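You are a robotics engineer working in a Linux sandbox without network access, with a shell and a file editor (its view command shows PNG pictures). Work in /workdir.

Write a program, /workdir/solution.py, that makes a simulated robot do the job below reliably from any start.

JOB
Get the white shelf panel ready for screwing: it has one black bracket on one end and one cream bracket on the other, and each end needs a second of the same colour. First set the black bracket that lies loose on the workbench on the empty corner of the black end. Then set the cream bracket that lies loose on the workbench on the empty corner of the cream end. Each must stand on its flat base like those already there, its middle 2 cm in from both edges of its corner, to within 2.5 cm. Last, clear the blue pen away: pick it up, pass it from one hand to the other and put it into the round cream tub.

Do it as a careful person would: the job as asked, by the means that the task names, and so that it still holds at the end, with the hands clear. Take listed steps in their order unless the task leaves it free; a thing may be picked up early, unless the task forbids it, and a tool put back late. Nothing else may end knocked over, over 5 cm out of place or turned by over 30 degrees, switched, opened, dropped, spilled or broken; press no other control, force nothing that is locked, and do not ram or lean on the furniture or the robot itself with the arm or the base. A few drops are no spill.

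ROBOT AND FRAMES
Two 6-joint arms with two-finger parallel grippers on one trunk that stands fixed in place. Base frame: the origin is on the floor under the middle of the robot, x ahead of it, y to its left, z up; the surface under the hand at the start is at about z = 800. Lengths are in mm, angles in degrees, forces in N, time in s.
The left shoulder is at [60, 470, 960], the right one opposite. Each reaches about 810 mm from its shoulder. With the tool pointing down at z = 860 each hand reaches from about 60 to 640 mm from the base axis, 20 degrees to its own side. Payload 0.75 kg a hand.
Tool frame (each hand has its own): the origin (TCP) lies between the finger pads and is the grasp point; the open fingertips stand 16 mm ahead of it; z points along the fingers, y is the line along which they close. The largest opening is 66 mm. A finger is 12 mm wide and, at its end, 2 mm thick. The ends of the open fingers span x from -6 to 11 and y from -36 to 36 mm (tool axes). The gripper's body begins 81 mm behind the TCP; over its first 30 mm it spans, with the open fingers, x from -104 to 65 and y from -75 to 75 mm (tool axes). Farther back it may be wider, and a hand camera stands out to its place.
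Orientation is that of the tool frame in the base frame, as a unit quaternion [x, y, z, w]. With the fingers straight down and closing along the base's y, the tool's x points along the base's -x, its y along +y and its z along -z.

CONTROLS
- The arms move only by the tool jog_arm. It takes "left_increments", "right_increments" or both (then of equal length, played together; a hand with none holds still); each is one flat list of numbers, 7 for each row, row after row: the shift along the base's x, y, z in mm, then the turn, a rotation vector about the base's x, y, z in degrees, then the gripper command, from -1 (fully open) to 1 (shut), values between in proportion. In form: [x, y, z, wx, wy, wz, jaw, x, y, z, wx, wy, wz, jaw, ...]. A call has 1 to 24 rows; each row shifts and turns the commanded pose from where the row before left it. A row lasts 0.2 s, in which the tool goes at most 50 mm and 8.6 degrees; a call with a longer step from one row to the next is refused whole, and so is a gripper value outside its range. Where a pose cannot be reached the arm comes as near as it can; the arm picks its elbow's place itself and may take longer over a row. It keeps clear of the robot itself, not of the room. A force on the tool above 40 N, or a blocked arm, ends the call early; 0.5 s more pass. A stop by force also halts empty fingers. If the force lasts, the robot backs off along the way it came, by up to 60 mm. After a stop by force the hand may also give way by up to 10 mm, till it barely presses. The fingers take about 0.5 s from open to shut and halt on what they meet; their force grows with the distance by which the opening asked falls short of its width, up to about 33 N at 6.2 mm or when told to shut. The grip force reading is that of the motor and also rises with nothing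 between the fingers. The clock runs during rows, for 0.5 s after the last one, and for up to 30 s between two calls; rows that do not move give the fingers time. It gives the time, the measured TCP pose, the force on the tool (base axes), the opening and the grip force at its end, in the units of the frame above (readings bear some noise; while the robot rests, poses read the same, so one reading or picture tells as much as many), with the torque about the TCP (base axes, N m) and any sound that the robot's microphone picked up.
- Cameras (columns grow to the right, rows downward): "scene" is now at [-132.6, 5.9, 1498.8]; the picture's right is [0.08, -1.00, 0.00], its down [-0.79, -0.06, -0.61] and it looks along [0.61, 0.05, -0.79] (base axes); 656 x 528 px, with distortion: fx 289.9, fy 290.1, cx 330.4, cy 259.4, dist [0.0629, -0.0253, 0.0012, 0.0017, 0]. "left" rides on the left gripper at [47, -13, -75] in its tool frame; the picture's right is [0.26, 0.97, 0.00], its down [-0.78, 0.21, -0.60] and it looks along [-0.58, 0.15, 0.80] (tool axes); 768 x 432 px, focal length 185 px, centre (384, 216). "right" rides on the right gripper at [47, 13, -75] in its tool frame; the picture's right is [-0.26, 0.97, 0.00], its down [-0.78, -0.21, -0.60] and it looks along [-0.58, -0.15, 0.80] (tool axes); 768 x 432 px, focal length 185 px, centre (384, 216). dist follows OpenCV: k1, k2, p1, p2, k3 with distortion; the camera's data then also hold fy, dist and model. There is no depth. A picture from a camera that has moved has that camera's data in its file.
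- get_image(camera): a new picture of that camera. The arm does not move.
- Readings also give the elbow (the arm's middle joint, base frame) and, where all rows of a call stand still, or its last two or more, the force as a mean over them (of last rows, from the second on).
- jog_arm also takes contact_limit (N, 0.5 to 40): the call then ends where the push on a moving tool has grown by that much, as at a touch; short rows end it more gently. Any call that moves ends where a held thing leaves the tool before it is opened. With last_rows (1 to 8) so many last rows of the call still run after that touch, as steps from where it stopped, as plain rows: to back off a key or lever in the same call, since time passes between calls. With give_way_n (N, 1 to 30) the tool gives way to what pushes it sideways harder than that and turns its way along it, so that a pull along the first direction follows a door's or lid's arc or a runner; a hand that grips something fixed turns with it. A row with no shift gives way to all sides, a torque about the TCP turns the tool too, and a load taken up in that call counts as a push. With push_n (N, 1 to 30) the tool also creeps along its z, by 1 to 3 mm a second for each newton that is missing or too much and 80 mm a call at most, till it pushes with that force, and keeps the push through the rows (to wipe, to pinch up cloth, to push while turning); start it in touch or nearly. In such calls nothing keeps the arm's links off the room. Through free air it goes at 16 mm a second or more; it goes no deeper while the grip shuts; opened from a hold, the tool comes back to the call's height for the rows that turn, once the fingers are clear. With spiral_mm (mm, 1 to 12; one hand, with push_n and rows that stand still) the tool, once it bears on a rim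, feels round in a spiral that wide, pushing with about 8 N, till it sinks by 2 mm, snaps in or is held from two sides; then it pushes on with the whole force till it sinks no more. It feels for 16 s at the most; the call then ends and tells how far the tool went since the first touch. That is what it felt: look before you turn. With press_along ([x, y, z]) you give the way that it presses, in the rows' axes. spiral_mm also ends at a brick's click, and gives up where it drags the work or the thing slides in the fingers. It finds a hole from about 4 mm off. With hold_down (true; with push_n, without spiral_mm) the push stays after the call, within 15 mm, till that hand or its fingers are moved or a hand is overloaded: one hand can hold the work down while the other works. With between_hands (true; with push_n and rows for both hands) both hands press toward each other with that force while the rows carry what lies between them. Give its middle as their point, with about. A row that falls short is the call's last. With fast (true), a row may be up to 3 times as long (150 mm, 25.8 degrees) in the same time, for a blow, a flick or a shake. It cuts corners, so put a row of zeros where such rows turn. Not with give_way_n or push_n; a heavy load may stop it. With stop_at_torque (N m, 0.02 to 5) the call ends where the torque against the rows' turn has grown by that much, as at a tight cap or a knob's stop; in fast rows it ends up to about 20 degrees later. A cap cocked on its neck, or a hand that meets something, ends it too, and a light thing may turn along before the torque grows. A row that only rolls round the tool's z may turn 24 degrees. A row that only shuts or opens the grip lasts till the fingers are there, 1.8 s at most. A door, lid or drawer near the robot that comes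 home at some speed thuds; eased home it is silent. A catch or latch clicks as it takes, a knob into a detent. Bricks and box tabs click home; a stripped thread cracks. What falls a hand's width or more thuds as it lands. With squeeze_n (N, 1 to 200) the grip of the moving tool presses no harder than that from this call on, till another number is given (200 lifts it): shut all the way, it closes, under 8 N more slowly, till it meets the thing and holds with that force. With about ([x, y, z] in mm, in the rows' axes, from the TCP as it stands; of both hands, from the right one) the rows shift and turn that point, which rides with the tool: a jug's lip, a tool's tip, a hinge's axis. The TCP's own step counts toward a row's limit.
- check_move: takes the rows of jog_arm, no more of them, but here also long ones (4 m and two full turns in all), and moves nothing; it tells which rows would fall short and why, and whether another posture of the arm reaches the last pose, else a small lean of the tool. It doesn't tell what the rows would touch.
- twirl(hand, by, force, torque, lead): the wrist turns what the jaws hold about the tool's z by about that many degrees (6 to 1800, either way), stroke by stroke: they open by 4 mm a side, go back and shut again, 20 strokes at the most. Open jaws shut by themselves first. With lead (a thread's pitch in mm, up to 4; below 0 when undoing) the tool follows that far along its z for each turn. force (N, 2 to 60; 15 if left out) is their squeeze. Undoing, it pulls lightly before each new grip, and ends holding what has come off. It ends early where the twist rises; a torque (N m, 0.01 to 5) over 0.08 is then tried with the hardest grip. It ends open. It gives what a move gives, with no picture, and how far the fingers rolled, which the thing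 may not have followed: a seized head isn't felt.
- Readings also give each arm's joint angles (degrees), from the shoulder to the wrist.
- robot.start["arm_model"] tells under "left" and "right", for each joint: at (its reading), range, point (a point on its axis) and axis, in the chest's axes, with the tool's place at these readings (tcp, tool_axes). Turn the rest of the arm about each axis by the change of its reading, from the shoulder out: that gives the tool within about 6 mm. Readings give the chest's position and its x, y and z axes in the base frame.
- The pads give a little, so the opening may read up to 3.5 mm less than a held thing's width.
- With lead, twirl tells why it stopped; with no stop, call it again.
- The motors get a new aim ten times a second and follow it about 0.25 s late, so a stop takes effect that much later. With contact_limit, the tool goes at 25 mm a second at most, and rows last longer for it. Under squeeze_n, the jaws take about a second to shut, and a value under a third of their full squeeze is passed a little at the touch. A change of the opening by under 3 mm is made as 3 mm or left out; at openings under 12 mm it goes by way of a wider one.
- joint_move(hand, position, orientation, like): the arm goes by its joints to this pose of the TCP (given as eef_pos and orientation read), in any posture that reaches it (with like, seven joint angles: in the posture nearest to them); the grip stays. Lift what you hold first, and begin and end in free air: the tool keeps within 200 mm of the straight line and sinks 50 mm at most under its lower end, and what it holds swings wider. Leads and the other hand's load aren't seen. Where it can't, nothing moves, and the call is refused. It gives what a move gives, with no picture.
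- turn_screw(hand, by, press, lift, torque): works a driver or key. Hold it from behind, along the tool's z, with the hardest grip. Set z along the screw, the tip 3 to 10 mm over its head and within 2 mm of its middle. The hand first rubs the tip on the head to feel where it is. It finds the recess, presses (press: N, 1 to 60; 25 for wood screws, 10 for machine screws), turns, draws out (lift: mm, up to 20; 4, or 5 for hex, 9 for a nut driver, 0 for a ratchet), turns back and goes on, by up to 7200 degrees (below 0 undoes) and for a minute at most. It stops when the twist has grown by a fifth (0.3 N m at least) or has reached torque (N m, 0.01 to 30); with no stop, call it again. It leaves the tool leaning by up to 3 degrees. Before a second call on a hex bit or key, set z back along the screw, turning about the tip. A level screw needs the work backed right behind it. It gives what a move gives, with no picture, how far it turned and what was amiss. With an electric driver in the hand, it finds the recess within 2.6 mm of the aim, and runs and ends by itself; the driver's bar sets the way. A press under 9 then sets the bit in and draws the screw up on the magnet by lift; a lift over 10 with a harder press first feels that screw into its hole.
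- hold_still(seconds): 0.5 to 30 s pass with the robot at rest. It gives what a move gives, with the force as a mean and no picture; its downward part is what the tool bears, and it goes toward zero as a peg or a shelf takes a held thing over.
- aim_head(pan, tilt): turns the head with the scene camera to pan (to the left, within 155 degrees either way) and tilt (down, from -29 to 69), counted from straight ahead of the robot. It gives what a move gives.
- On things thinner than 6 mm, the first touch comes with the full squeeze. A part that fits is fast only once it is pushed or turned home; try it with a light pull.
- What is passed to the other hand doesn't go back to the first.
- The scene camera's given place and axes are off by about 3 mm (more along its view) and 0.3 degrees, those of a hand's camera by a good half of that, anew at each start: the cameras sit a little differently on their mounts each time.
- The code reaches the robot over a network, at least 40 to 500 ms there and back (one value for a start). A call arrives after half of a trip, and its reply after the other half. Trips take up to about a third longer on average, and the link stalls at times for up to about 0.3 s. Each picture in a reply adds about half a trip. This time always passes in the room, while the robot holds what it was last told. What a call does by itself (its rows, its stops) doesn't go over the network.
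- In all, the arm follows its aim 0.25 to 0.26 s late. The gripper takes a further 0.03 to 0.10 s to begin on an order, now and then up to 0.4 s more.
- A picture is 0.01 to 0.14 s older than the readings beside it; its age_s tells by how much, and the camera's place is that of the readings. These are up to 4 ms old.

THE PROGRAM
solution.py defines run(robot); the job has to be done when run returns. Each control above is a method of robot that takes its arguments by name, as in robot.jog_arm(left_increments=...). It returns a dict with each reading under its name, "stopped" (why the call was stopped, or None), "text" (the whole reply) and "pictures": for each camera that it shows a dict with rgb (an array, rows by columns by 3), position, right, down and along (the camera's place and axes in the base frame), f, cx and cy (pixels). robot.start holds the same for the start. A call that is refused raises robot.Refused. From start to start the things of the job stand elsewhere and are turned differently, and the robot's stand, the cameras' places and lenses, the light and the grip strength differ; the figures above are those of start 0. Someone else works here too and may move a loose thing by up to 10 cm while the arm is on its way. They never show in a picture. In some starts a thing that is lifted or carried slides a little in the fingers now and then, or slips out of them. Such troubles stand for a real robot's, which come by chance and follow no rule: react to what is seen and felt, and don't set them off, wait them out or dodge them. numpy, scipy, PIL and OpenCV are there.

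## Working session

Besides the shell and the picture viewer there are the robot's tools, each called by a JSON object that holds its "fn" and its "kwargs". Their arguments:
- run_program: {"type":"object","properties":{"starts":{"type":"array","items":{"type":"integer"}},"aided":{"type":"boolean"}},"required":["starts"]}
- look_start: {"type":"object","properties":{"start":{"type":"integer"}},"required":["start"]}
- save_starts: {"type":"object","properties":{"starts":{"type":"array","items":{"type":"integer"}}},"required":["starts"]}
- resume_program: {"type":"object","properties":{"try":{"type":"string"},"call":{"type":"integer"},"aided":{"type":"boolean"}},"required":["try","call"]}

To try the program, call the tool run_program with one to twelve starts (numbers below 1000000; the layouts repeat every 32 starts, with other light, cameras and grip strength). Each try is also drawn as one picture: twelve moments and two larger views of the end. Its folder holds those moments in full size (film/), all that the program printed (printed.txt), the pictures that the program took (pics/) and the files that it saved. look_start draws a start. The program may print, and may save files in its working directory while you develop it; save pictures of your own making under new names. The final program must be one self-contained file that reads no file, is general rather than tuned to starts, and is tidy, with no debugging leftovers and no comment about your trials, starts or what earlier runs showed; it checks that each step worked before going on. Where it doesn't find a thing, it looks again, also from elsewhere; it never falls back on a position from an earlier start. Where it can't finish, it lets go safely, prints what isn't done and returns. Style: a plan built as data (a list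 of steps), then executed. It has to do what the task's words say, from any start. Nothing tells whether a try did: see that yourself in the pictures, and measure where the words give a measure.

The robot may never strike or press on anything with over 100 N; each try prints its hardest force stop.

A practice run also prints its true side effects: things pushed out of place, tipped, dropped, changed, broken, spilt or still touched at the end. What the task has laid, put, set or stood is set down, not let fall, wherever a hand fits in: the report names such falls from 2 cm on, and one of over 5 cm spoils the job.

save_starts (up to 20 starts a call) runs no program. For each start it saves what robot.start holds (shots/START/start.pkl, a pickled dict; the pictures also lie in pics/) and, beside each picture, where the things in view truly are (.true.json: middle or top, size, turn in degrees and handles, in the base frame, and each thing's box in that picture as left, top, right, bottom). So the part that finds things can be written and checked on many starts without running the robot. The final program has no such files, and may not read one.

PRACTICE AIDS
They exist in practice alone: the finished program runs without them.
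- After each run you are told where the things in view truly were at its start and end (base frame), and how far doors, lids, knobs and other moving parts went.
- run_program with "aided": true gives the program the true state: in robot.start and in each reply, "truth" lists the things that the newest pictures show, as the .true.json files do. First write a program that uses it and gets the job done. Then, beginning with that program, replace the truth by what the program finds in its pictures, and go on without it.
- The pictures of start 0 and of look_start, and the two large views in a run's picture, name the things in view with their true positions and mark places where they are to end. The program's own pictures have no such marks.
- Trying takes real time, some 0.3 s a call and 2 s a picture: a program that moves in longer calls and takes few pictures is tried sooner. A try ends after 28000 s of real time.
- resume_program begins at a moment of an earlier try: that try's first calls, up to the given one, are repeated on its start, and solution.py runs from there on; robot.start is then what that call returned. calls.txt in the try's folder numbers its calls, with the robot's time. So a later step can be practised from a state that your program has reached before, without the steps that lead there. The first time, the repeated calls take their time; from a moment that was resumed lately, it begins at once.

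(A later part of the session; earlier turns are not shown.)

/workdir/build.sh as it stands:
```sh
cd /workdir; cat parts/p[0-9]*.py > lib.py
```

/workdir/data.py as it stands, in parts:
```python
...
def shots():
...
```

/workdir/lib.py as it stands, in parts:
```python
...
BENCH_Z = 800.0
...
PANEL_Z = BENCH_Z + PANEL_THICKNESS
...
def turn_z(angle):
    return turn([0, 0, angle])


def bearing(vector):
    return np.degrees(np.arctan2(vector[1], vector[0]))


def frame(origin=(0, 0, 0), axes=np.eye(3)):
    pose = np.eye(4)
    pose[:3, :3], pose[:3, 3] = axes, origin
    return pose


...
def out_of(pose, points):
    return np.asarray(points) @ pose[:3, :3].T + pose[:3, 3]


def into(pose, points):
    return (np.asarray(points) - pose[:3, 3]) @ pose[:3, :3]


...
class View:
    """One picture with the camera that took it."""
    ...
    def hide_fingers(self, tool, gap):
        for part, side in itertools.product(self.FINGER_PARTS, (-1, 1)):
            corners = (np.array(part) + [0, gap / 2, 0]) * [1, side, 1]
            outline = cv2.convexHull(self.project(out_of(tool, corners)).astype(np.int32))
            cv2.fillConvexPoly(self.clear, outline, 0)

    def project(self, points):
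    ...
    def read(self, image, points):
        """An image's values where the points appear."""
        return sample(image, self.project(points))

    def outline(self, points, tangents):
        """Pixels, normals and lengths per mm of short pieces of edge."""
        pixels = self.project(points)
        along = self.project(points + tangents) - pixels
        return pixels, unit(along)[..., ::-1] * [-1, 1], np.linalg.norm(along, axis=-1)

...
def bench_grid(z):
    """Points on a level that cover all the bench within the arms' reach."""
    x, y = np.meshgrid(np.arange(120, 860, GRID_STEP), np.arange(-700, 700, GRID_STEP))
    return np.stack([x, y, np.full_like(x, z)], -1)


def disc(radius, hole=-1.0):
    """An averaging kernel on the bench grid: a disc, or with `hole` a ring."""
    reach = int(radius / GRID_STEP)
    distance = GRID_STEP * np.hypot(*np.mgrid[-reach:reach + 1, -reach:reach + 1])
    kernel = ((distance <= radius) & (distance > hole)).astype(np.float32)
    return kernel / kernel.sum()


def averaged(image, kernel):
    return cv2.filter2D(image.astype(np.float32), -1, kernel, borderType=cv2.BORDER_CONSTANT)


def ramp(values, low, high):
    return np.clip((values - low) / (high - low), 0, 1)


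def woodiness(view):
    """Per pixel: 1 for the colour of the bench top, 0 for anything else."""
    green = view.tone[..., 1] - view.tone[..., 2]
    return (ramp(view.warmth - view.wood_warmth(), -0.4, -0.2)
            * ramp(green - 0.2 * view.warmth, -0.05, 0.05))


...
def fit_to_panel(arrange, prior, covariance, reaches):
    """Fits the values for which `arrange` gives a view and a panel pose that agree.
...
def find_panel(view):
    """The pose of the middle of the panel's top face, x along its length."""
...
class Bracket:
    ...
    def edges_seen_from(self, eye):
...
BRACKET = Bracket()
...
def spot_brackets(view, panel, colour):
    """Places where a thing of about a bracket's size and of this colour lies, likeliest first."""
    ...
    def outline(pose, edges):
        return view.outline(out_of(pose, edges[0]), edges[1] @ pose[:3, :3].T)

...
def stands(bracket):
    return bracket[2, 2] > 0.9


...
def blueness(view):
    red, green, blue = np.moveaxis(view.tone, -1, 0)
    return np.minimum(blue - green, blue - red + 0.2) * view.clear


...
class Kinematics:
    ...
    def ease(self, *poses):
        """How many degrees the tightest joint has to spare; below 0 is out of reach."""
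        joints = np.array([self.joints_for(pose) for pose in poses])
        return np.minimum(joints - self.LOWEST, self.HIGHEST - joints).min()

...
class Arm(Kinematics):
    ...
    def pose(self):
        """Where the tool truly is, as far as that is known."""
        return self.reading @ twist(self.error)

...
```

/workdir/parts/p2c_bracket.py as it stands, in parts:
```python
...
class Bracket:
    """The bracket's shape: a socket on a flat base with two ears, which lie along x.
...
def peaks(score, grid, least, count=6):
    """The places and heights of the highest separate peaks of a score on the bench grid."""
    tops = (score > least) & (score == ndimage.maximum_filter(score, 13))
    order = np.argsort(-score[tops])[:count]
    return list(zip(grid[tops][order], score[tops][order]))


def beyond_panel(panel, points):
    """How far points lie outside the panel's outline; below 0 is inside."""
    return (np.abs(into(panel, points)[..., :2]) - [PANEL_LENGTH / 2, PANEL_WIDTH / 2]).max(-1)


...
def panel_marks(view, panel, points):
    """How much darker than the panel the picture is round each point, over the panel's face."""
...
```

```bash
cd /workdir && cat parts/p2b_panel.py parts/p2c_bracket.py
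```

```text
# ---------------------------------------------------------------- finding the panel

def panel_edges(view, panel, reach):
    """Where the panel's outline shows within `reach` pixels of where it is expected.

    Gives points of the outline (panel frame), the pixels found and the outward normals.
    """
    half = np.array([PANEL_LENGTH, PANEL_WIDTH, 0]) / 2
    eye = into(panel, view.eye)
    points, tangents = [], []
    for outward in np.array([[1, 0, 0], [0, 1, 0], [-1, 0, 0], [0, -1, 0]]):
        along = np.cross(UP, outward)
        middle = outward * half
        middle[2] = -PANEL_THICKNESS * ((eye - middle) @ outward > 0)
        for offset in np.linspace(-0.95, 0.95, 36) * abs(along @ half):
            points.append(middle + offset * along)
            tangents.append(along)
    points = np.array(points)
    pixels, normals, _ = view.outline(out_of(panel, points), tangents @ panel[:3, :3].T)
    offsets = np.arange(-reach - 4, reach + 4.1, 0.5)
    lines = pixels[:, None] + offsets[:, None] * normals[:, None]
    warmth, blue = sample(view.warmth, lines), sample(view.tone[..., 2], lines)
    clear = sample(view.clear, lines)
    rise = ((warmth[:, 10:-6] - warmth[:, 6:-10]) * clear[:, :-16] * clear[:, 16:]
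            * (blue[:, :-16] > blue[:, 16:] + 0.15) * (warmth[:, :-16] < 0.35)
            * (blue[:, :-16] > np.log(70)))
    found = rise.max(1) > 0.08
    pixels = pixels + offsets[rise.argmax(1) + 8, None] * normals
    return points[found], pixels[found], normals[found]


def fit_to_panel(arrange, prior, covariance, reaches):
    """Fits the values for which `arrange` gives a view and a panel pose that agree.

    Gives the values, their covariance and the number of outline points that fit.
    """
    weight = np.linalg.cholesky(np.linalg.inv(covariance)).T
    values = prior
    for reach in reaches:
        points, pixels, normals = panel_edges(*arrange(values), reach)

        def misfit(trial):
            view, panel = arrange(trial)
            off = ((view.project(out_of(panel, points)) - pixels) * normals).sum(1)
            soft = reach / 4
            off = np.sign(off) * soft * np.sqrt(np.log1p((off / soft) ** 2))
            return np.r_[off / 2, weight @ (trial - prior)]

        fit = least_squares(misfit, values)
        values = fit.x
    fitting = int((np.abs(fit.fun[:len(points)]) < 0.55).sum())
    return values, np.linalg.inv(fit.jac.T @ fit.jac), fitting


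def find_panel(view):
    """The pose of the middle of the panel's top face, x along its length."""
    grid = bench_grid(PANEL_Z)
    wood = view.read(woodiness(view), grid)
    blue = view.read(view.tone[..., 2], grid)
    if (wood > 0.5).sum() < 1000:
        raise Setback("the bench is not in view")
    white = (1 - wood) * ramp(blue - np.median(blue[wood > 0.5]), 0, 0.4)
    rows, columns = GRID_STEP * np.mgrid[-72:73, -72:73]
    candidates = []
    for yaw in range(-90, 90, 4):
        local = np.abs(np.stack([columns, rows], -1) @ turn_z(yaw)[:2, :2])
        beyond = (local - [PANEL_LENGTH / 2, PANEL_WIDTH / 2]).max(-1)
        face, border = beyond < 0, (beyond > 4) & (beyond < 22)
        score = averaged(white, face / face.sum()) * averaged(wood, border / border.sum())
        candidates.append((score.max(), yaw, score.argmax()))
    score, yaw, index = max(candidates)
    rough = frame(grid.reshape(-1, 3)[index], turn_z(yaw))

    def arrange(values):
        return view, rough @ frame([values[0], values[1], 0], turn_z(values[2]))

    values, _, fitting = fit_to_panel(arrange, np.zeros(3), np.diag([400, 400, 25]), (7, 4))
    if score < 0.4 or fitting < 50:
        raise Setback("the panel was not found")
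    return arrange(values)[1]


# ---------------------------------------------------------------- finding the brackets

class Bracket:
    """The bracket's shape: a socket on a flat base with two ears, which lie along x.

    Its frame has the origin in the middle of the socket and z towards the socket's mouth.
    """

    HALF = np.array([7.5, 9.5, 9.4])
    WALL, EAR_RADIUS, EAR_THICKNESS, HOLE_RADIUS = 2.0, 6.85, 2.85, 2.55
    EAR = np.array([13.65, 2.6])
    # The ways it can lie, each with the height of its middle; on its flat base comes first.
    RESTS = [(np.eye(3), 9.4), (turn_x(90), 9.5), (turn_x(-90), 9.5), (turn_x(180), 9.4),
             (turn_y(129), 11.7), (turn_y(-129), 11.7)]

    def __init__(self):
        (x, y, z), (ear_x, ear_y), radius = self.HALF, self.EAR, self.EAR_RADIUS
        ear_z, inner_x, inner_y = self.EAR_THICKNESS - z, x - self.WALL, y - self.WALL

        def arc(size, angles, level):
            return [(*(self.EAR + size * turn_z(angle)[:2, 0]), level) for angle in angles]

        chains = [[(0, -y, z), (x, -y, z), (x, y, z), (0, y, z)],
                  [(0, -inner_y, z), (inner_x, -inner_y, z), (inner_x, inner_y, z),
                   (0, inner_y, z)],
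                  [(0, -y, -z), (x, -y, -z), (x, ear_y - radius, -z)],
                  [(0, y, -z), (x, y, -z)],
                  [(x, -y, -z), (x, -y, z)],
                  [(x, ear_y - radius, ear_z), (x, y, ear_z), (x, y, z)],
                  arc(self.HOLE_RADIUS, range(0, 361, 45), 1 - z)]
        for level in (-z, ear_z):
            chains.append([(x, ear_y - radius, level), *arc(radius, range(-90, 91, 20), level),
                           (x, ear_y + radius, level)])
        pieces = []
        for chain in map(np.array, chains):
            for start, end in zip(chain, chain[1:]):
                knots = np.linspace(start, end, int(np.linalg.norm(end - start) / 2.5) + 2)
                pieces += zip((knots[1:] + knots[:-1]) / 2, np.diff(knots, axis=0))
        pieces = np.concatenate([pieces, np.array(pieces) * [-1, 1, 1]])
        self.points, self.tangents = pieces[:, 0], pieces[:, 1]

    def edges_seen_from(self, eye):
        depths = np.array([1, 2, 3.5, 6, 10, 15, 21])[:, None]
        sight = self.points[:, None] + unit(eye - self.points)[:, None] * depths
        x, y = np.abs(sight[..., 0]) - self.EAR[0], sight[..., 1] - self.EAR[1]
        height = sight[..., 2] + self.HALF[2]
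        in_ear = ((np.hypot(np.maximum(x, 0), y) < self.EAR_RADIUS - 0.1) & (np.hypot(x, y) > 4)
                  & (height > 0) & (height < self.EAR_THICKNESS))
        seen = ~(in_ear | (np.abs(sight) < self.HALF).all(-1)).any(1)
        return self.points[seen], self.tangents[seen]


BRACKET = Bracket()


def peaks(score, grid, least, count=6):
    """The places and heights of the highest separate peaks of a score on the bench grid."""
    tops = (score > least) & (score == ndimage.maximum_filter(score, 13))
    order = np.argsort(-score[tops])[:count]
    return list(zip(grid[tops][order], score[tops][order]))


def beyond_panel(panel, points):
    """How far points lie outside the panel's outline; below 0 is inside."""
    return (np.abs(into(panel, points)[..., :2]) - [PANEL_LENGTH / 2, PANEL_WIDTH / 2]).max(-1)


def surface_under(panel, point):
    return PANEL_Z if beyond_panel(panel, point) < 0 else BENCH_Z


def panel_marks(view, panel, points):
    """How much darker than the panel the picture is round each point, over the panel's face."""
    rows, columns = np.indices(view.clear.shape)
    seen = view.on_level(np.stack([columns, rows], -1), PANEL_Z)
    face = (beyond_panel(panel, seen) < -4).reshape(rows.shape) & (view.clear > 0)
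    if not face.any():
        return np.zeros(points.shape[:-1])
    blue = view.tone[..., 2]
    filled = np.where(face, blue, np.median(blue[face]))
    backdrop = cv2.medianBlur((40 * filled).astype(np.uint8), 25) / 40
    marks = np.maximum(backdrop - blue - 0.03, 0) * face
    return view.read(cv2.GaussianBlur(marks, (0, 0), 2), points)


def spot_brackets(view, panel, colour):
    """Places where a thing of about a bracket's size and of this colour lies, likeliest first."""
    grid = bench_grid(BENCH_Z + 8)
    wood = view.read(woodiness(view), grid)
    tone = view.read(view.tone[..., 0 if colour == "black" else 2], grid)
    contrast = tone - cv2.medianBlur((40 * tone).astype(np.uint8), 21) / 40
    if colour == "black":
        likeness = ramp(-contrast, 0.2, 0.6)
    else:
        likeness = ramp(contrast, 0.12, 0.45) * (1 - view.read(blueness(view) > 0.08, grid))
    likeness *= view.read(view.clear, grid)
    score = averaged(likeness, disc(16)) - 1.2 * averaged(likeness, disc(40, 27))
    score *= ramp(averaged(wood, disc(45, 27)), 0.3, 0.75) * (beyond_panel(panel, grid) > 3)
    spots = peaks(score, grid, 0.2)

    grid = bench_grid(PANEL_Z + 12)
    marks = panel_marks(view, panel, grid) * (beyond_panel(panel, grid) < 0)
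    spots += [(spot, 0.35) for spot, mark in peaks(marks, grid, 0.04)
              if (mark > 0.6) == (colour == "black")]
    return [spot for spot, _ in sorted(spots, key=lambda found: -found[1])]


def refine(score, steps):
    """Climbs a score from zero values, first trying these steps; gives the top and its values."""
    simplex = np.vstack([np.zeros(len(steps)), np.diag(steps)])
    options = {"initial_simplex": simplex, "xatol": 0.05, "fatol": 0.01}
    fit = minimize(lambda values: -score(values), simplex[0], method="Nelder-Mead", options=options)
    return -fit.fun, fit.x


def fit_bracket(view, near, reach, rests=Bracket.RESTS):
    """The pose of a bracket within `reach` of a point, from its edges; None if none is there."""
    scale = view.outline(near, view.pose[:3, 0])[2]
    span = np.arange(-reach * scale, reach * scale, 1.5)
    shifts = np.array([shift for shift in itertools.product(span, span)
                       if np.hypot(*shift) < reach * scale])

    def outline(pose, edges):
        return view.outline(out_of(pose, edges[0]), edges[1] @ pose[:3, :3].T)

    def slide(axes):
        pose = frame(near, axes)
        pixels, normals, lengths = outline(pose, BRACKET.edges_seen_from(into(pose, view.eye)))
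        support = view.edge_support(pixels + shifts[:, None], normals, lengths)
        middle = view.on_level(view.project(near) + shifts[support.argmax()], near[2])[0]
        return support.max(), frame(middle, axes)

    def polish(rough):
        edges = BRACKET.edges_seen_from(into(rough, view.eye))
        ways = np.eye(6)
        ways[2, :3] = unit(rough[:3, 3] - view.eye)
        doubt = np.array([0, 0, 0.02, 0.05, 0.05, 0])

        def score(values):
            support = view.edge_support(*outline(stepped(rough, values @ ways), edges))
            return support / scale - doubt @ values ** 2

        support, values = refine(score, [1, 1, 4, 3, 3, 4])
        return support, stepped(rough, values * [1, 1, 1, 0, 0, 1] @ ways)

    fits = []
    for rest, _ in rests:
        rough = sorted((slide(turn_z(yaw) @ rest) for yaw in range(0, 360, 10)),
                       key=lambda found: -found[0])
        fits += [polish(pose) for _, pose in rough[:3]]
    support, pose = max(fits, key=lambda found: found[0] * (1.15 if stands(found[1]) else 1))
    return pose if support > 18 else None


def stands(bracket):
    return bracket[2, 2] > 0.9
```

```bash
cd /workdir && cat parts/p2d_pen.py parts/p3_arm.py parts/dev_rec.py
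```

```text
# ---------------------------------------------------------------- finding the pen and the tub

# The pen's frame has x towards the nib. Its blue part ends short of the nib's metal point.
PEN_BLUE_ENDS = np.array([[-PEN_LENGTH / 2, 0, 0], [PEN_LENGTH / 2 - 7, 0, 0]])


def blueness(view):
    red, green, blue = np.moveaxis(view.tone, -1, 0)
    return np.minimum(blue - green, blue - red + 0.2) * view.clear


def spot_pen(view):
    """The rough pose of a lying pen, whichever way its nib points; None if none is seen."""
    grid = bench_grid(BENCH_Z + PEN_RADIUS)
    blue = view.read(ramp(blueness(view), -0.02, 0.22), grid)
    rows, columns = GRID_STEP * np.mgrid[-24:25, -24:25]
    candidates = []
    for yaw in range(0, 180, 3):
        local = np.abs(np.stack([columns, rows], -1) @ turn_z(yaw)[:2, :2])
        along, across = local[..., 0] < PEN_LENGTH / 2 - 2, local[..., 1]
        barrel, sides = along & (across < 3.5), along & (across > 9) & (across < 18)
        score = averaged(blue, barrel / barrel.sum() - sides / sides.sum())
        candidates.append((score.max(), yaw, score.argmax()))
    score, yaw, index = max(candidates)
    return frame(grid.reshape(-1, 3)[index], turn_z(yaw)) if score > 0.2 else None


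def trace_pen(view, pen, reach):
    """The two ends, in pixels, of the blue streak within `reach` of where the pen is expected.

    Also gives how much deep blue there is at each end. None if there is no such streak.
    """
    expected = view.project(out_of(pen, PEN_BLUE_ENDS))
    scale = view.outline(pen[:3, 3], view.pose[:3, 0])[2]
    zone = cv2.line(np.zeros(view.clear.shape, np.uint8), *expected.astype(int).tolist(), 1,
                    int(2 * reach * scale))
    blue = blueness(view)
    rows, columns = np.nonzero(ndimage.binary_opening((blue > 0.24) & (zone > 0), np.ones((2, 2))))
    if len(rows) < 40:
        return None
    pixels = np.c_[columns, rows].astype(np.float32)
    along, middle = cv2.fitLine(pixels, cv2.DIST_HUBER, 3 * scale, 0.01, 0.01).reshape(2, 2)
    along = along * np.sign(along @ (expected[1] - expected[0]))
    on_line = np.abs((pixels - middle) @ [-along[1], along[0]]) < 9 * scale
    if on_line.mean() < 0.6:
        return None
    places = (pixels[on_line] - middle) @ along
    ends = np.sort(places)[[2, -3]]
    depth = blue[rows, columns][on_line]
    masses = [depth[np.abs(places - end) < 9 * scale].sum() for end in ends]
    return middle + ends[:, None] * along, masses


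def fit_pen(sightings, pen, pivot, spread):
    """Corrects the pen's pose by sightings: a view, its streak and which of the ends are true.

    `spread` is the doubt in the shift, and in the turn about `pivot`, in the pen's own axes.
    None if no such pose agrees with the sightings.
    """
    def corrected(values):
        return pen @ frame(pivot) @ twist(values * spread) @ frame(-np.asarray(pivot))

    def misfit(values):
        offs = [values]
        for view, streak, true_ends in sightings:
            ends = view.project(out_of(corrected(values), PEN_BLUE_ENDS))
            along = unit(ends[1] - ends[0])
            offs += [(streak - ends) @ [-along[1], along[0]] / 1.5,
                     (streak - ends) @ along * true_ends / 4]
        return np.concatenate(offs)

    fit = least_squares(misfit, np.zeros(6))
    return corrected(fit.x) if np.abs(fit.fun).max() < 4 else None


def tub_outline(view, feet):
    """The edges of a tub that stands on each of these places."""
    feet = np.reshape(feet, (-1, 1, 3))
    near = unit((view.eye - feet) * [1, 1, 0])
    aside = np.cross(UP, near)
    points, tangents = [], []
    for radius, height, half_arc in ((TUB_RADIUS, TUB_HEIGHT, 175), (TUB_FOOT_RADIUS, 0, 70),
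                                     (TUB_RADIUS - 3, TUB_HEIGHT, 175)):
        angles = np.radians(np.arange(-half_arc, half_arc + 1, 10))[:, None]
        points.append(feet + height * UP
                      + radius * (np.cos(angles) * near + np.sin(angles) * aside))
        tangents.append(radius * np.radians(10) * (np.cos(angles) * aside - np.sin(angles) * near))
    lead = TUB_RADIUS / np.linalg.norm((view.eye - feet)[..., :2], axis=-1, keepdims=True)
    for side in (-1, 1):
        outward = unit(side * aside + lead * near)
        wall = (TUB_RADIUS - TUB_FOOT_RADIUS) * outward + TUB_HEIGHT * UP
        points.append(feet + TUB_FOOT_RADIUS * outward + np.arange(0.05, 1, 0.1)[:, None] * wall)
        tangents.append(np.repeat(wall / 10, 10, 1))
    return view.outline(np.concatenate(points, 1), np.concatenate(tangents, 1))


def tub_support(view, feet):
    pixels, normals, lengths = tub_outline(view, feet)
    seen = (lengths * sample(view.clear, pixels)).sum(-1)
    return view.edge_support(pixels, normals, lengths) / np.maximum(seen, lengths.sum(-1) / 2)


def find_tub(view, level_doubt):
    """The middle of the tub's foot, whose level may be off by `level_doubt`; None if not seen."""
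    grid = bench_grid(BENCH_Z)
    plain = (1 - woodiness(view)) * (np.ptp(view.tone, axis=2) < 0.45) * view.clear
    body = np.mean([view.read(plain, grid + [0, across, height])
                    for across in (-22, 0, 22) for height in (15, 45, 80)], 0)
    feet = grid[body > 0.45]
    if not len(feet):
        return None
    support = np.concatenate([tub_support(view, batch)
                              for batch in np.array_split(feet, len(feet) // 3000 + 1)])
    rough = feet[support.argmax()]
    ways = np.array([[1, 0, 0], [0, 1, 0], unit(rough + TUB_HEIGHT * UP - view.eye)])

    def score(values):
        return 100 * tub_support(view, rough + values @ ways)[0] - (values[2] / level_doubt) ** 2

    support, values = refine(score, [2, 2, level_doubt])
    return rough + values @ ways if support > 10 else None


# ---------------------------------------------------------------- arms

class Kinematics:
    """Closed-form model of one arm: waist, shoulder, elbow and a three-axis wrist."""

    JOINTS = [0, 1, 3, 4, 5, 6]
    LOWEST = np.array([-165, -90, 33, -125, 12, -168])
    HIGHEST = np.array([165, 66, 168, 125, 118, 168])

    def __init__(self, model, chest):
        points = np.array(model["point"])[self.JOINTS]
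        upper = points[2] - points[1]
        self.shoulder = points[1] + chest
        self.upper = np.linalg.norm(upper)
        self.fore = np.linalg.norm(points[4] - points[2])
        self.hand = np.linalg.norm(model["tcp"] - points[4])
        self.mirror = np.sign(model["axis"][0][2])
        ahead = turn_z(self.mirror * model["at"][0])[:, 0]
        self.crook = bearing([upper @ ahead, upper[2]]) + model["at"][1]

    def pose_at(self, joints):
        waist, shoulder, elbow, forearm, wrist, roll = joints
        plane = turn_z(self.mirror * waist)
        upper = plane @ turn_y(shoulder - self.crook)
        fore = plane @ turn_y(shoulder + elbow - 90)
        hand = fore @ turn_x(self.mirror * forearm) @ turn_y(wrist) @ turn_x(self.mirror * roll)
        reach = self.upper * upper[:, 0] + self.fore * fore[:, 0] + self.hand * hand[:, 0]
        return frame(self.shoulder + reach, hand @ turn_y(90))

    def joints_for(self, pose):
        reach = pose[:3, 3] - self.hand * pose[:3, 2] - self.shoulder
        span, heading = np.linalg.norm(reach), bearing(reach)
        rise = np.degrees(np.arcsin(reach[2] / span))
        links = np.array([self.upper, self.fore])
        cosines = (links ** 2 + span ** 2 - links[::-1] ** 2) / (2 * links * span)
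        over, under = np.degrees(np.arccos(np.clip(cosines, -1, 1)))
        shoulder = self.crook - rise - over
        bend = (turn_z(heading) @ turn_y(under - rise)).T @ pose[:3, :3] @ turn_y(-90)
        return np.array([self.mirror * heading, shoulder, 90 - shoulder + under - rise,
                         self.mirror * bearing([-bend[2, 0], bend[1, 0]]),
                         np.degrees(np.arccos(np.clip(bend[0, 0], -1, 1))),
                         self.mirror * bearing([bend[0, 2], bend[0, 1]])])

    def ease(self, *poses):
        """How many degrees the tightest joint has to spare; below 0 is out of reach."""
        joints = np.array([self.joints_for(pose) for pose in poses])
        return np.minimum(joints - self.LOWEST, self.HIGHEST - joints).min()

    def heading_to(self, point):
        return bearing(point - self.shoulder)


class Arm(Kinematics):
    """Moves one hand, making up for the joints' friction and the readings' error."""

    # How far a joint's command lies beyond the joint while its angle falls, and while it rises.
    LAG = [[-0.22, -2.35, -0.9, -0.2, -0.3, -0.25], [0.25, -0.2, 0.25, 0.2, 0.3, 0.3]]
    ERROR_SPREAD = np.array([5.0, 5.0, 5.0, 2.5, 2.5, 3.5])

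    def __init__(self, robot, side):
        super().__init__(robot.start["arm_model"][side], robot.start["chest position"])
        self.robot, self.side = robot, side
        self.lag = np.array(self.LAG)
        self.error = np.zeros(6)
        self.error_covariance = np.diag(self.ERROR_SPREAD ** 2)
        self.jaw = -1.0
        self.take(robot.start)
        self.command = self.reading

    def take(self, reply):
        axes = Rotation.from_quat(reply[self.side + "_orientation"]).as_matrix()
        self.reading = frame(reply[self.side + "_eef_pos"], axes)
        self.joints = self.joints_for(self.reading)
        self.gap = reply[self.side + "_finger_gap"]
        self.force = np.array(reply[self.side + "_contact_force"])

    @property
    def pose(self):
        """Where the tool truly is, as far as that is known."""
        return self.reading @ twist(self.error)

    def as_read(self, pose):
        return pose @ np.linalg.inv(twist(self.error))

    def play(self, commands):
        """Leads the commanded pose through these poses, one row each where the limits allow."""
        rows, last = [], self.command
        for command in commands:
            step = step_between(last, command)
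            parts = int(max(np.linalg.norm(step[:3]) / 48, np.linalg.norm(step[3:]) / 8.3)) + 1
            rows += [step / parts] * parts
            last = command
        for first in range(0, len(rows), 24):
            batch = rows[first:first + 24]
            numbers = [float(value) for row in batch for value in (*row, self.jaw)]
            reply = self.robot.jog_arm(**{self.side + "_increments": numbers})
            self.take(reply)
            if reply["stopped"]:
                self.command = self.reading
                raise Setback(f"the {self.side} arm was stopped: {reply['stopped']}")
            for row in batch:
                self.command = stepped(self.command, row)

    def follow(self, path):
        """Takes the joints along a path, each commanded ahead by its lag."""
        lead = np.clip(self.joints_for(self.command) - self.joints, *self.lag)
        commands, last = [], self.joints.copy()
        for joints in path:
            moving = np.abs(joints - last) > 0.06
            lead = np.where(moving, np.where(joints > last, self.lag[1], self.lag[0]), lead)
            last[moving] = joints[moving]
            commands.append(self.pose_at(joints + lead))
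        self.play(commands)

    def learn_lag(self, before):
        lead = self.joints_for(self.command) - self.joints
        for way, moved in enumerate((self.joints < before - 0.3, self.joints > before + 0.3)):
            moved &= np.abs(lead - self.lag[way]) < np.abs(lead - self.lag[1 - way])
            self.lag[way, moved] += 0.7 * (lead - self.lag[way])[moved]
        self.lag = np.clip(self.lag, np.array(self.LAG) - 0.7, np.array(self.LAG) + 0.7)

    def move(self, goal, speed=22.0):
        """Goes to a true pose: the tool on a straight line, the wrist the way its joints allow."""
        start, goal = self.joints, self.as_read(goal)
        sweep = self.joints_for(goal) - start
        line = goal[:3, 3] - self.reading[:3, 3]
        count = int(max(np.linalg.norm(line), 3.5 * np.abs(sweep).max()) / speed) + 2
        path = []
        for share in (1 - np.cos(np.pi * np.arange(1, count + 1) / count)) / 2:
            axes = self.pose_at(start + share * sweep)[:3, :3]
            path.append(self.joints_for(frame(self.reading[:3, 3] + share * line, axes)))
        self.follow(path)
        self.learn_lag(start if count < 4 else path[-4])

    def settle(self, goal, tolerance=1.5):
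        """Goes to a true pose and corrects what is left over."""
        for _ in range(3):
            self.move(goal)
            if np.linalg.norm(goal[:3, 3] - self.pose[:3, 3]) < tolerance:
                break

    def swing(self, goal):
        """Goes through free air by the joints, which also makes the commanded pose known."""
        quaternion = Rotation.from_matrix(goal[:3, :3]).as_quat()
        like = np.insert(self.joints_for(goal), 2, 0.0)
        self.take(self.robot.joint_move(hand=self.side, position=goal[:3, 3].tolist(),
                                        orientation=quaternion.tolist(), like=like.tolist()))
        self.command = goal

    def open_to(self, gap):
        self.jaw = 1 - 2 * gap / FULL_GAP
        self.play([self.command] * 3)

    def picture(self):
        """The hand camera's view, placed as the readings have it."""
        view = View(self.robot.get_image(camera=self.side)["pictures"][self.side])
        view.hide_fingers(self.reading, self.gap)
        return view


import pickle, traceback
class Rec:
    """dev only: records every call"""
    def __init__(s,robot): s._r=robot; s.start=robot.start; s.Refused=robot.Refused; s.log=[('start',{},robot.start)]
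    def note(s,kind,**kw): s.log.append(('note',kind,kw))
    def __getattr__(s,n):
        f=getattr(s._r,n)
        def g(**kw):
            r=f(**kw); s.log.append((n,kw,r)); return r
        return g
    def save(s): pickle.dump(s.log,open('log.pkl','wb'))
```

View /workdir/start0/pics/000_scene.png

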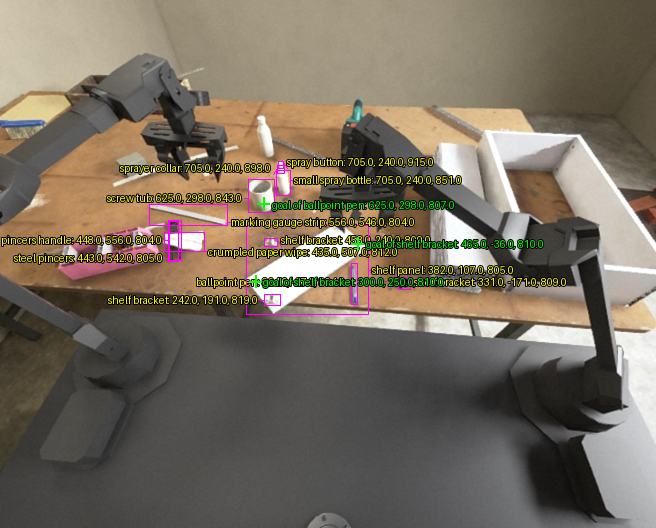

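```bash
cd /workdir && cat data.py t_scene.py spy.py mont.py && cat hsearch.py && sed -n '/^def run/,$p' solution.py | head -80; ls runs/006_start1 runs/003_start1
```

```text
import pickle,json,glob,os,numpy as np
def shots():
    for i in sorted(int(os.path.basename(p)) for p in glob.glob('/workdir/shots/*')):
        s=pickle.load(open(f'/workdir/shots/{i}/start.pkl','rb'));T={}
        things=[t for c in('scene','left','right') for t in json.load(open(f'/workdir/shots/{i}/pics/000_{c}.true.json'))['things']]
        for t in things:
            k={'shelf panel':'panel','ballpoint pen':'pen','screw tub':'tub'}.get(t['name'])
            if k:T[k]=t
        off=np.array(T['panel']['centre'])-[382,107,805]
        for t in things:
            if t['name']=='shelf bracket':
                c=np.array(t['centre'])-off
                T[('black0' if c[0]>400 else 'cream0') if c[2]>815 else ('cream' if c[1]>100 else 'black')]=t
        yield i,s,T
from data import *; from lib import *; from spy import spy
import time
np.set_printoptions(precision=2,suppress=True,linewidth=200)
R={k:[] for k in('marks','black','cream','pen','tub')}
for i,s,T in shots():
    v=View(s['pictures']['scene']);p=find_panel(v);off=p[:3,3]-T['panel']['centre'];off[2]=0
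    C=out_of(p,[[155,48.5,12],[155,-48.5,12],[-155,-48.5,12],[-155,48.5,12]])
    g=np.array(list(itertools.product(range(-12,13,3),range(-12,13,3),[0])))
    R['marks'].append([i,*panel_marks(v,p,C[:,None]+g).max(1)])
    for c in('black','cream'):
        if c not in T: continue
        sp,L=spy(spot_brackets,v,p,c);S=[(np.linalg.norm((x-off-T[c]['centre'])[:2]),sc) for x,sc in L['spots'] if beyond_panel(p,x)>0 and x[0]<560]
        R[c].append([i,*min(S+[(99,0)]),max([0]+[sc for d,sc in S if d>20])])
    pen,L=spy(spot_pen,v);R['pen'].append([i,L['score'],*((pen[:2,3]-off[:2]-T['pen']['centre'][:2]) if pen is not None else (99,99)),L['yaw']])
    t=time.time();tub,L=spy(find_tub,v,2.);R['tub'].append([i,L['support'],np.linalg.norm((L['rough']+L['values']@L['ways']-off-T['tub']['centre'])[:2]),time.time()-t])
for k,x in R.items():
    x=np.array(x);print(k,'min',x.min(0)[1:],'at',x[x.argmin(0),0][1:],'med',np.median(x,0)[1:],'max',x.max(0)[1:],'at',x[x.argmax(0),0][1:])
x=np.array(R['tub']);print(np.sort(x[x[:,2]<12,1]).round(),np.sort(x[x[:,2]<12,2]).round(),np.sort(x[x[:,2]>=12,1]).round())
x=np.array(R['marks']);print(np.sort(x[:,1:],0)[[0,1,2,5,-5,-3,-2,-1]])
import sys
def spy(f,*a,**k):
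    """call f and return (result, its locals)"""
    L={}
    def prof(fr,ev,arg):
        if ev=='return' and fr.f_code is f.__code__: L.update(fr.f_locals)
    sys.setprofile(prof)
    try: r=f(*a,**k)
    finally: sys.setprofile(None)
    return r,L
import sys,cv2,numpy as np
# usage: mont.py cols scale files...
cols=int(sys.argv[1]); sc=float(sys.argv[2]); ims=[]
for f in sys.argv[3:]:
    im=cv2.imread(f); im=cv2.resize(im,None,fx=sc,fy=sc,interpolation=cv2.INTER_CUBIC if sc>1 else cv2.INTER_AREA)
    cv2.putText(im,f.replace('runs/','').replace('pics/','')[-30:],(3,12),0,0.45,(0,255,0),1); ims.append(im)
H=max(i.shape[0] for i in ims); W=max(i.shape[1] for i in ims)
ims=[cv2.copyMakeBorder(i,0,H-i.shape[0],0,W-i.shape[1],0) for i in ims]
while len(ims)%cols: ims.append(np.zeros_like(ims[0]))
cv2.imwrite('/workdir/tmp/a.png',np.vstack([np.hstack(ims[k:k+cols]) for k in range(0,len(ims),cols)]))
from lib import *
import pickle
np.set_printoptions(precision=1,suppress=True,linewidth=200)
s=pickle.load(open('shots/1/start.pkl','rb'))
K={h:Kinematics(s['arm_model'][h],np.array(s['chest position'])) for h in('left','right')}
m,rec=pickle.load(open('runs/003_start1/rec.pkl','rb'))
for h in K:
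    E=[step_between(K[h].pose_at(np.array(r[h+'_joint angles'])[Kinematics.JOINTS]),frame(r[h+'_eef_pos'],Rotation.from_quat(r[h+'_orientation']).as_matrix())) for hh,_,r in rec if hh==h]
    q=np.array([20,10,80,30,40,-50.]);print(np.mean(E,0),np.abs(E).max(0),K[h].joints_for(K[h].pose_at(q)))
def boxes(g): return np.array([[-8,12,-g-6,g+6,-8,17],[-13,21,-g-16,g+16,-35,-8],[-18,30,-g-27,g+27,-70,-35],[-25,30,-75,75,-130,-70],[20,68,-32,32,-105,-58],[-112,-20,-24,24,-148,-88],[-35,35,-35,35,-230,-130]],float)
def pts(B): return np.array([p for b in B for p in itertools.product(np.linspace(b[0],b[1],3),np.linspace(b[2],b[3],4),np.linspace(b[4],b[5],3))])
BL,BR=boxes(22),boxes(15);PL,PR=pts(BL),pts(BR)
def dist(P,B): return np.linalg.norm(np.maximum(0,np.maximum(B[:,::2]-P[:,None],P[:,None]-B[:,1::2])),axis=2).min(1)
cam=np.array([-130,0,1502.])
def ev(x,side,slant):
    px,py,pz,dh,tilt,roll,about=x
    p=np.array([px,py,pz]);L=frame(p,tool_axes(K['left'].heading_to(p)+dh,tilt,roll))
    d=L[:3,:3]@turn_y(slant)[:,2];g=out_of(L,[3,0,6])
    xr=-side*d;zr=unit(-UP+xr*xr[2]);Rr=np.c_[xr,np.cross(zr,xr),zr]@turn_x(about)
    R=frame(g+92*d-Rr@[3,0,11],Rr)
    Lb=shifted(L,-55*L[:3,2]);Rb=shifted(R,-50*R[:3,2])
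    e=min(K['left'].ease(L,Lb),K['right'].ease(R,Rb))
    c=min(dist(into(R,out_of(L,PL)),BR).min(),dist(into(L,out_of(R,PR)),BL).min())
    pen=g+np.linspace(-20,80,11)[:,None]*d
    ray=(pen[:,None]+unit(cam-pen)[:,None]*np.arange(5,260,10)[None,:,None]).reshape(-1,3)
    vis=(np.minimum(dist(into(Lb,ray),BL),dist(into(R,ray),BR)).reshape(11,-1).min(1)>4).mean()
    low=min(out_of(L,PL)[:,2].min(),out_of(R,PR)[:,2].min())
    return e,c,vis,low,d,L,R
if __name__=='__main__':
  from scipy.optimize import differential_evolution as de
  for side in(1,-1):
    def cost(x):
        e,c,vis,low,d,L,R=ev(x,side,38);return -min(e,25)-.5*min(c,60)-15*vis+max(0,905-low)+.05*x[2]+.05*abs(x[3])+.05*abs(x[6])
    for seed in(0,1):
        r=de(cost,[(330,450),(-150,150),(900,1020),(-50,50),(0,70),(-180,180),(-60,60)],seed=seed,maxiter=40,popsize=12,polish=False,tol=0)
        e,c,vis,low,d,L,R=ev(r.x,side,38);print(side,r.x,'ease %.0f clear %.0f vis %.2f low %.0f'%(e,c,vis,low),d.round(2).tolist(),K['left'].joints_for(L),K['right'].joints_for(R))
def run(robot):
    robot=Rec(robot)
    try:
        A={h:Arm(robot,h) for h in('left','right')}
        park=lambda a: frame([260,a.shoulder[1],1120],tool_axes(0,0))
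        for a in A.values(): a.swing(park(a))
        robot.aim_head(pan=0,tilt=50)
        panel=find_panel(View(robot.get_image(camera='scene')['pictures']['scene']))
        rng=np.random.default_rng(0)
        for h,a in A.items():
            n=0
            while n<16:
                R=tool_axes(rng.uniform(-180,180),rng.uniform(0,45),rng.uniform(-180,180))
                p=panel[:3,3]+np.r_[rng.uniform(-40,40,2),0]-R@unit(np.array([-.12,0,1]))*rng.uniform(170,260)
                g=frame(p,R)
                if a.ease(g)<8 or p[2]<955 or p[0]<270: continue
                n+=1
                for k in range(3):
                    a.move(g); robot.note('move',h=h,k=k,err=step_between(g,a.reading),lag=a.lag.copy())
                a.picture(); robot.note('pic',h=h,reading=a.reading,q=a.joints)
                if n==3:
                    b=a.reading; a.take(robot.hold_still(seconds=5)); robot.note('creep',d=step_between(b,a.reading))
            a.move(frame(a.pose[:3,3]*.5+park(a)[:3,3]*.5,tool_axes(0,0)));a.swing(park(a))
    except Exception: traceback.print_exc()
    robot.save()
runs/003_start1:
calls.txt
film
film.png
log.pkl
pics
printed.txt
rec.pkl
solution.py

runs/006_start1:
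calls.txt
film
film.png
log.pkl
pics
printed.txt
solution.py
```

```bash
cd /workdir && sh build.sh && cat > t_fit.py <<'E'
from lib import *; from spy import spy
import pickle,time,glob
np.set_printoptions(precision=1,suppress=True,linewidth=200)
def draw(v,pose,half=45):
    im=np.ascontiguousarray(v.rgb[...,::-1].astype(np.uint8));c=v.project(pose[:3,3]);s=v.outline(pose[:3,3],v.pose[:3,0])[2]
    k=100/(half*s);M=np.array([[k,0,100-k*c[0]],[0,k,100-k*c[1]]]);o=cv2.warpAffine(im,M,(200,200),flags=cv2.INTER_CUBIC)
    P,_=BRACKET.edges_seen_from(into(pose,v.eye))
    for p in v.project(out_of(pose,P)): cv2.circle(o,tuple((M@[*p,1]).round().astype(int).tolist()),0,(0,255,0),-1)
    return o
if __name__=='__main__':
  ims=[]
  for f in sorted(glob.glob('runs/003_*/log.pkl')):
    for tag,cam,r,rd in pickle.load(open(f,'rb')):
        v=View(r['pictures'][cam])
        if cam=='scene':
            if tag!='survey':continue
            p=find_panel(v)
            for c in('black','cream'):
                sp,L=spy(spot_brackets,v,p,c);print(f[5:15],c,[(x[:2].astype(int).tolist(),round(float(s),2)) for x,s in L['spots']])
            print('   true',[t['centre'][:2] for t in r['truth'] if t['name']=='shelf bracket'])
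            continue
        tool=frame(rd[cam+'_eef_pos'],Rotation.from_quat(rd[cam+'_orientation']).as_matrix());v.hide_fingers(tool,rd[cam+'_finger_gap'])
        for t in r['truth']:
            if t['name']=='shelf bracket' and np.linalg.norm(into(tool,t['centre'])[:2])<40 and np.linalg.norm(into(tool,t['centre']))<170:
                t0=time.time();pose,L=spy(fit_bracket,v,np.array(t['centre'],float),30);pose=L['pose']
                print(f[5:15],tag,cam,'sup %.0f'%L['support'],pose[:3,3]-t['centre'],'dyaw %.0f'%((bearing(pose[:3,0])-t['yaw'])%360-180),stands(pose),'%.1fs'%(time.time()-t0))
                ims.append(draw(v,pose))
  while len(ims)%6: ims.append(ims[0]*0)
  cv2.imwrite('tmp/a.png',np.vstack([np.hstack(ims[k:k+6]) for k in range(0,len(ims),6)]))
E
python t_fit.py
```

```text
003_start1 black [([318, -205], 0.8), ([501, 482], 0.56), ([543, -79], 0.56), ([219, 266], 0.49), ([276, -124], 0.44), ([474, 464], 0.43), ([519, -67], 0.35)]
003_start1 cream [([618, 221], 0.82), ([777, 464], 0.74), ([702, 134], 0.74), ([450, 140], 0.66), ([492, 521], 0.65), ([582, 572], 0.65), ([237, 95], 0.35)]
   true [[322.0, -207.0], [453.0, 140.0]]
003_start1 high left sup 132 [-1.9  4.  -1.2] dyaw -1 True 1.2s
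003_start1 low left sup 106 [ 1.2  4.  -3. ] dyaw -2 True 1.9s
003_start2 black [([303, -316], 0.84), ([513, 431], 0.63), ([231, 230], 0.57), ([552, -130], 0.52), ([288, -169], 0.46), ([300, 134], 0.38), ([528, -118], 0.35)]
003_start2 cream [([600, 32], 0.88), ([789, 410], 0.75), ([594, 515], 0.65), ([804, 95], 0.63), ([540, 275], 0.63), ([420, 311], 0.59), ([252, 47], 0.35)]
   true [[296.0, -324.0], [453.0, 90.0]]
003_start2 high left sup 140 [ 1.7 -3.1  2.6] dyaw -4 True 1.2s
003_start2 low left sup 110 [ 0.1 -6.3 -2.9] dyaw -5 True 1.9s
003_start3 black [([411, -388], 0.9), ([549, -235], 0.57), ([507, 326], 0.53), ([480, 311], 0.5), ([648, -196], 0.46), ([675, -163], 0.41), ([525, -220], 0.35)]
003_start3 cream [([696, 605], 0.85), ([783, 305], 0.71), ([600, -79], 0.67), ([588, 419], 0.66), ([537, 176], 0.64), ([453, -16], 0.63), ([246, -61], 0.35)]
   true [[410.0, -386.0], [452.0, -10.0]]
003_start3 high left sup 135 [-0.8 -0.7  4.6] dyaw -1 True 1.2s
003_start3 low left sup 111 [-0.  -1.7  1.3] dyaw -1 True 1.9s
003_start5 black [([312, -325], 0.71), ([552, -184], 0.59), ([507, 377], 0.52), ([222, 191], 0.49), ([684, -109], 0.49), ([654, -145], 0.43), ([525, -175], 0.35)]
003_start5 cream [([693, 659], 0.89), ([624, 98], 0.85), ([459, 38], 0.79), ([783, 359], 0.77), ([711, 32], 0.73), ([585, 470], 0.67), ([246, -13], 0.35)]
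   true [[307.0, -323.0], [453.0, 40.0]]
003_start5 high left sup 140 [ 1.2 -1.1  5.1] dyaw -1 True 1.2s
003_start5 low left sup 111 [-0.5 -2.7  1.8] dyaw -2 True 1.9s
```

View /workdir/tmp/a.png

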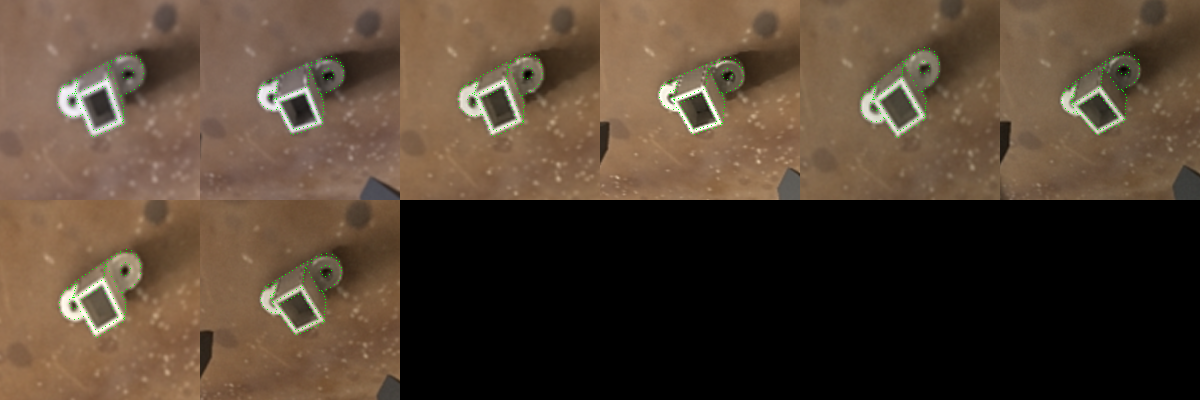

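```bash
cd /workdir && cat > t_sp.py <<'E'
from lib import *; from spy import spy
import pickle
for tag,cam,r,rd in pickle.load(open('runs/003_start2/log.pkl','rb')):
    if tag=='survey': break
v=View(r['pictures'][cam]);p=find_panel(v);k=2
im=cv2.resize(v.rgb[90:380,:,::-1].astype(np.uint8),None,fx=k,fy=k,interpolation=cv2.INTER_CUBIC)
for c,col in(('black',(0,0,255)),('cream',(0,255,0))):
    for x in spot_brackets(v,p,c): cv2.circle(im,tuple(((v.project(x)-[0,90])*k).astype(int).tolist()),20,col,1)
cv2.imwrite('tmp/b.png',im)
E
python t_sp.py
```

```text
(no output)
```

View /workdir/tmp/b.png

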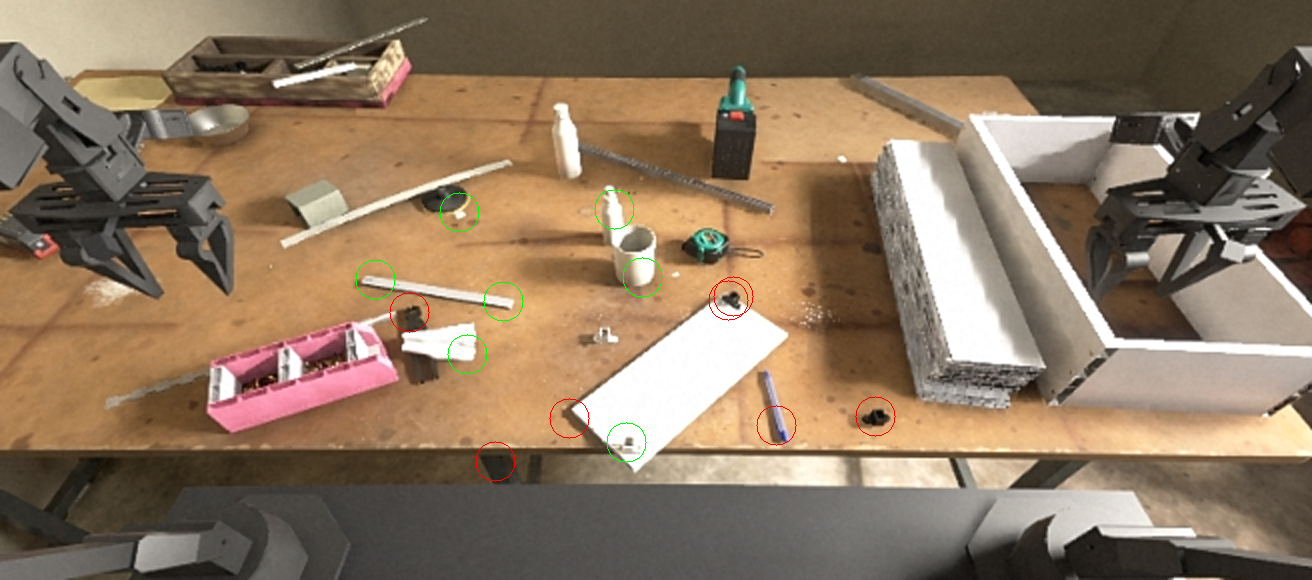

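```bash
cd /workdir && python - <<'E'
import re
s=open('parts/p2c_bracket.py').read()
a=s.index('def spot_brackets');b=s.index('def refine')
s=s[:a]+'''def spot_brackets(view, panel, colour):
    """Places where a thing of about a bracket's size and of this colour lies, likeliest first."""
    grid = bench_grid(BENCH_Z + 8)
    on_panel = beyond_panel(panel, grid) < 7
    ground = np.maximum(view.read(woodiness(view), grid), on_panel)
    tone = view.read(view.tone[..., 0 if colour == "black" else 2], grid)
    tone[on_panel] = np.median(tone[(ground > 0.5) & ~on_panel])
    contrast = tone - cv2.medianBlur((40 * tone).astype(np.uint8), 21) / 40
    likeness = ramp(-contrast, 0.2, 0.6) if colour == "black" else ramp(contrast, 0.12, 0.45)
    likeness *= ~on_panel * view.read(blueness(view) < 0.15, grid)
    around = cv2.dilate(averaged(likeness, disc(7)), (disc(41, 35) > 0).astype(np.uint8))
    score = averaged(likeness, disc(16)) * (1 - 0.75 * around)
    spots = peaks(score * ramp(averaged(ground, disc(45, 27)), 0.2, 0.75), grid, 0.08)

    grid = bench_grid(PANEL_Z + 12)
    marks = panel_marks(view, panel, grid) * (beyond_panel(panel, grid) < 0)
    spots += [(spot, min(2 * mark, 0.5)) for spot, mark in peaks(marks, grid, LEAST_MARK)]
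    return [spot for spot, _ in sorted(spots, key=lambda found: -found[1])]


'''+s[b:]
s=s.replace("BRACKET = Bracket()\n","BRACKET = Bracket()\nLEAST_MARK = 0.05\n").replace("count=6","count=20")
open('parts/p2c_bracket.py','w').write(s)
E
sh build.sh; cat > t_sp.py <<'E'
from data import *; from lib import *; from spy import spy
R={'black':[],'cream':[]}
for i,s,T in shots():
    v=View(s['pictures']['scene']);p=frame(np.array(T['panel']['centre'])+[0,0,5],turn_z(-45))
    vals,_,n=fit_to_panel(lambda x:(v,p@frame([x[0],x[1],0],turn_z(x[2]))),np.zeros(3),np.diag([400,400,25]),(7,4));p=p@frame([*vals[:2],0],turn_z(vals[2]));off=p[:3,3]-T['panel']['centre'];off[2]=0
    for c in R:
        if c not in T: continue
        sp,L=spy(spot_brackets,v,p,c);S=[(np.linalg.norm((x-off-T[c]['centre'])[:2]),sc,x) for x,sc in L['spots'] if beyond_panel(p,x)>0 and np.hypot(x[0]-60,abs(x[1])-470)<720 and np.linalg.norm(into(p,x)[:2]-[160,45])>45]
        t=max([0]+[sc for d,sc,x in S if d<20]);f=max([(0,[0,0])]+[(sc,(x-p[:3,3]+[382,107,0])[:2].astype(int).tolist()) for d,sc,x in S if d>=20]);R[c].append((t,f[0]))
        if f[0]>t: print(i,c,'%.2f %.2f'%(t,f[0]),f[1],end=' | ')
for c in R: print(c,np.percentile(R[c],[0,10,50,90,100],axis=0).T.round(2))
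E
python t_sp.py &
python - <<'E'
s=open('hsearch.py').read()
a=s.index("m,rec=");b=s.index("def boxes")
s=s[:a]+s[b:]
s=s.replace("g+92*d","g+82*d").replace("[3,0,6]","[3,0,4]").replace("K['left'].ease(L,Lb)","K['left'].ease(L,Lb,L@frame([-25,45,-70]),L@frame([-25,-45,-70]))").replace("for side in(1,-1)","for side in(1,)").replace("-15*vis","").replace("max(0,905-low)+.05*x[2]","max(0,895-low)+.1*x[2]+.1*abs(x[1])").replace("(330,450)","(370,460)").replace("seed in(0,1)","seed in(0,1,2)")
open('hsearch.py','w').write(s)
E
python hsearch.py; wait
```

```text
1 [382.4   8.9 937.1 -45.8  65.3 115.9 -17.9] ease 35 clear 31 vis 0.64 low 895 [0.39, -0.92, -0.08] [ 38.4  30.9  92.8  81.9  54.4 129.2] [ 49.4  24.5  80.8  -4.4  56.7 119.1]
1 [ 379.4    0.1  933.1   39.2   55.6 -123.6  -10.8] ease 27 clear 26 vis 0.27 low 901 [0.66, -0.73, -0.16] [  69.1   28.    92.2  -70.2   44.1 -136.6] [43.4 34.1 66.   9.7 69.1 89.6]
1 [373.1   0.2 959.    6.8  33.4 128.6 -52.2] ease 26 clear 32 vis 0.55 low 897 [0.86, -0.26, -0.45] [  58.    22.3   85.    -7.3   39.7 -116. ] [34.3 33.7 84.6 68.9 49.2 21.7]
1 black 0.69 0.85 [575, -89] | 2 cream 0.64 0.73 [592, 178] | 6 cream 0.60 0.65 [688, 846] | 12 cream 0.51 0.56 [406, 458] | 13 black 0.68 0.71 [633, 291] | 15 cream 0.54 0.71 [593, 180] | 17 cream 0.64 0.66 [758, -217] | 32 cream 0.74 0.74 [605, 279] | 34 cream 0.49 0.72 [687, -191] | 36 cream 0.60 0.63 [574, 192] | 38 cream 0.51 0.53 [736, -249] | 44 cream 0.51 0.70 [689, 855] | 46 cream 0.56 0.81 [746, -182] | 48 black 0.76 0.86 [653, -88] | 48 cream 0.51 0.62 [647, -190] | 64 black 0.71 0.91 [567, -109] | 64 cream 0.68 0.76 [603, 277] | 65 black 0.72 0.94 [602, -17] | 66 black 0.71 0.78 [557, -89] | 66 cream 0.61 0.78 [773, 555] | 68 cream 0.60 0.75 [691, 853] | 74 cream 0.75 0.76 [704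, -214] | 75 black 0.77 0.82 [577, -49] | 80 black 0.74 0.83 [656, -111] | 82 black 0.58 0.84 [603, -106] | 83 cream 0.56 0.67 [690, 842] | black [[0.58 0.66 0.76 0.86 0.91]
 [0.42 0.49 0.58 0.82 0.94]]
cream [[0.49 0.55 0.64 0.73 0.78]
 [0.48 0.52 0.56 0.74 0.81]]
```

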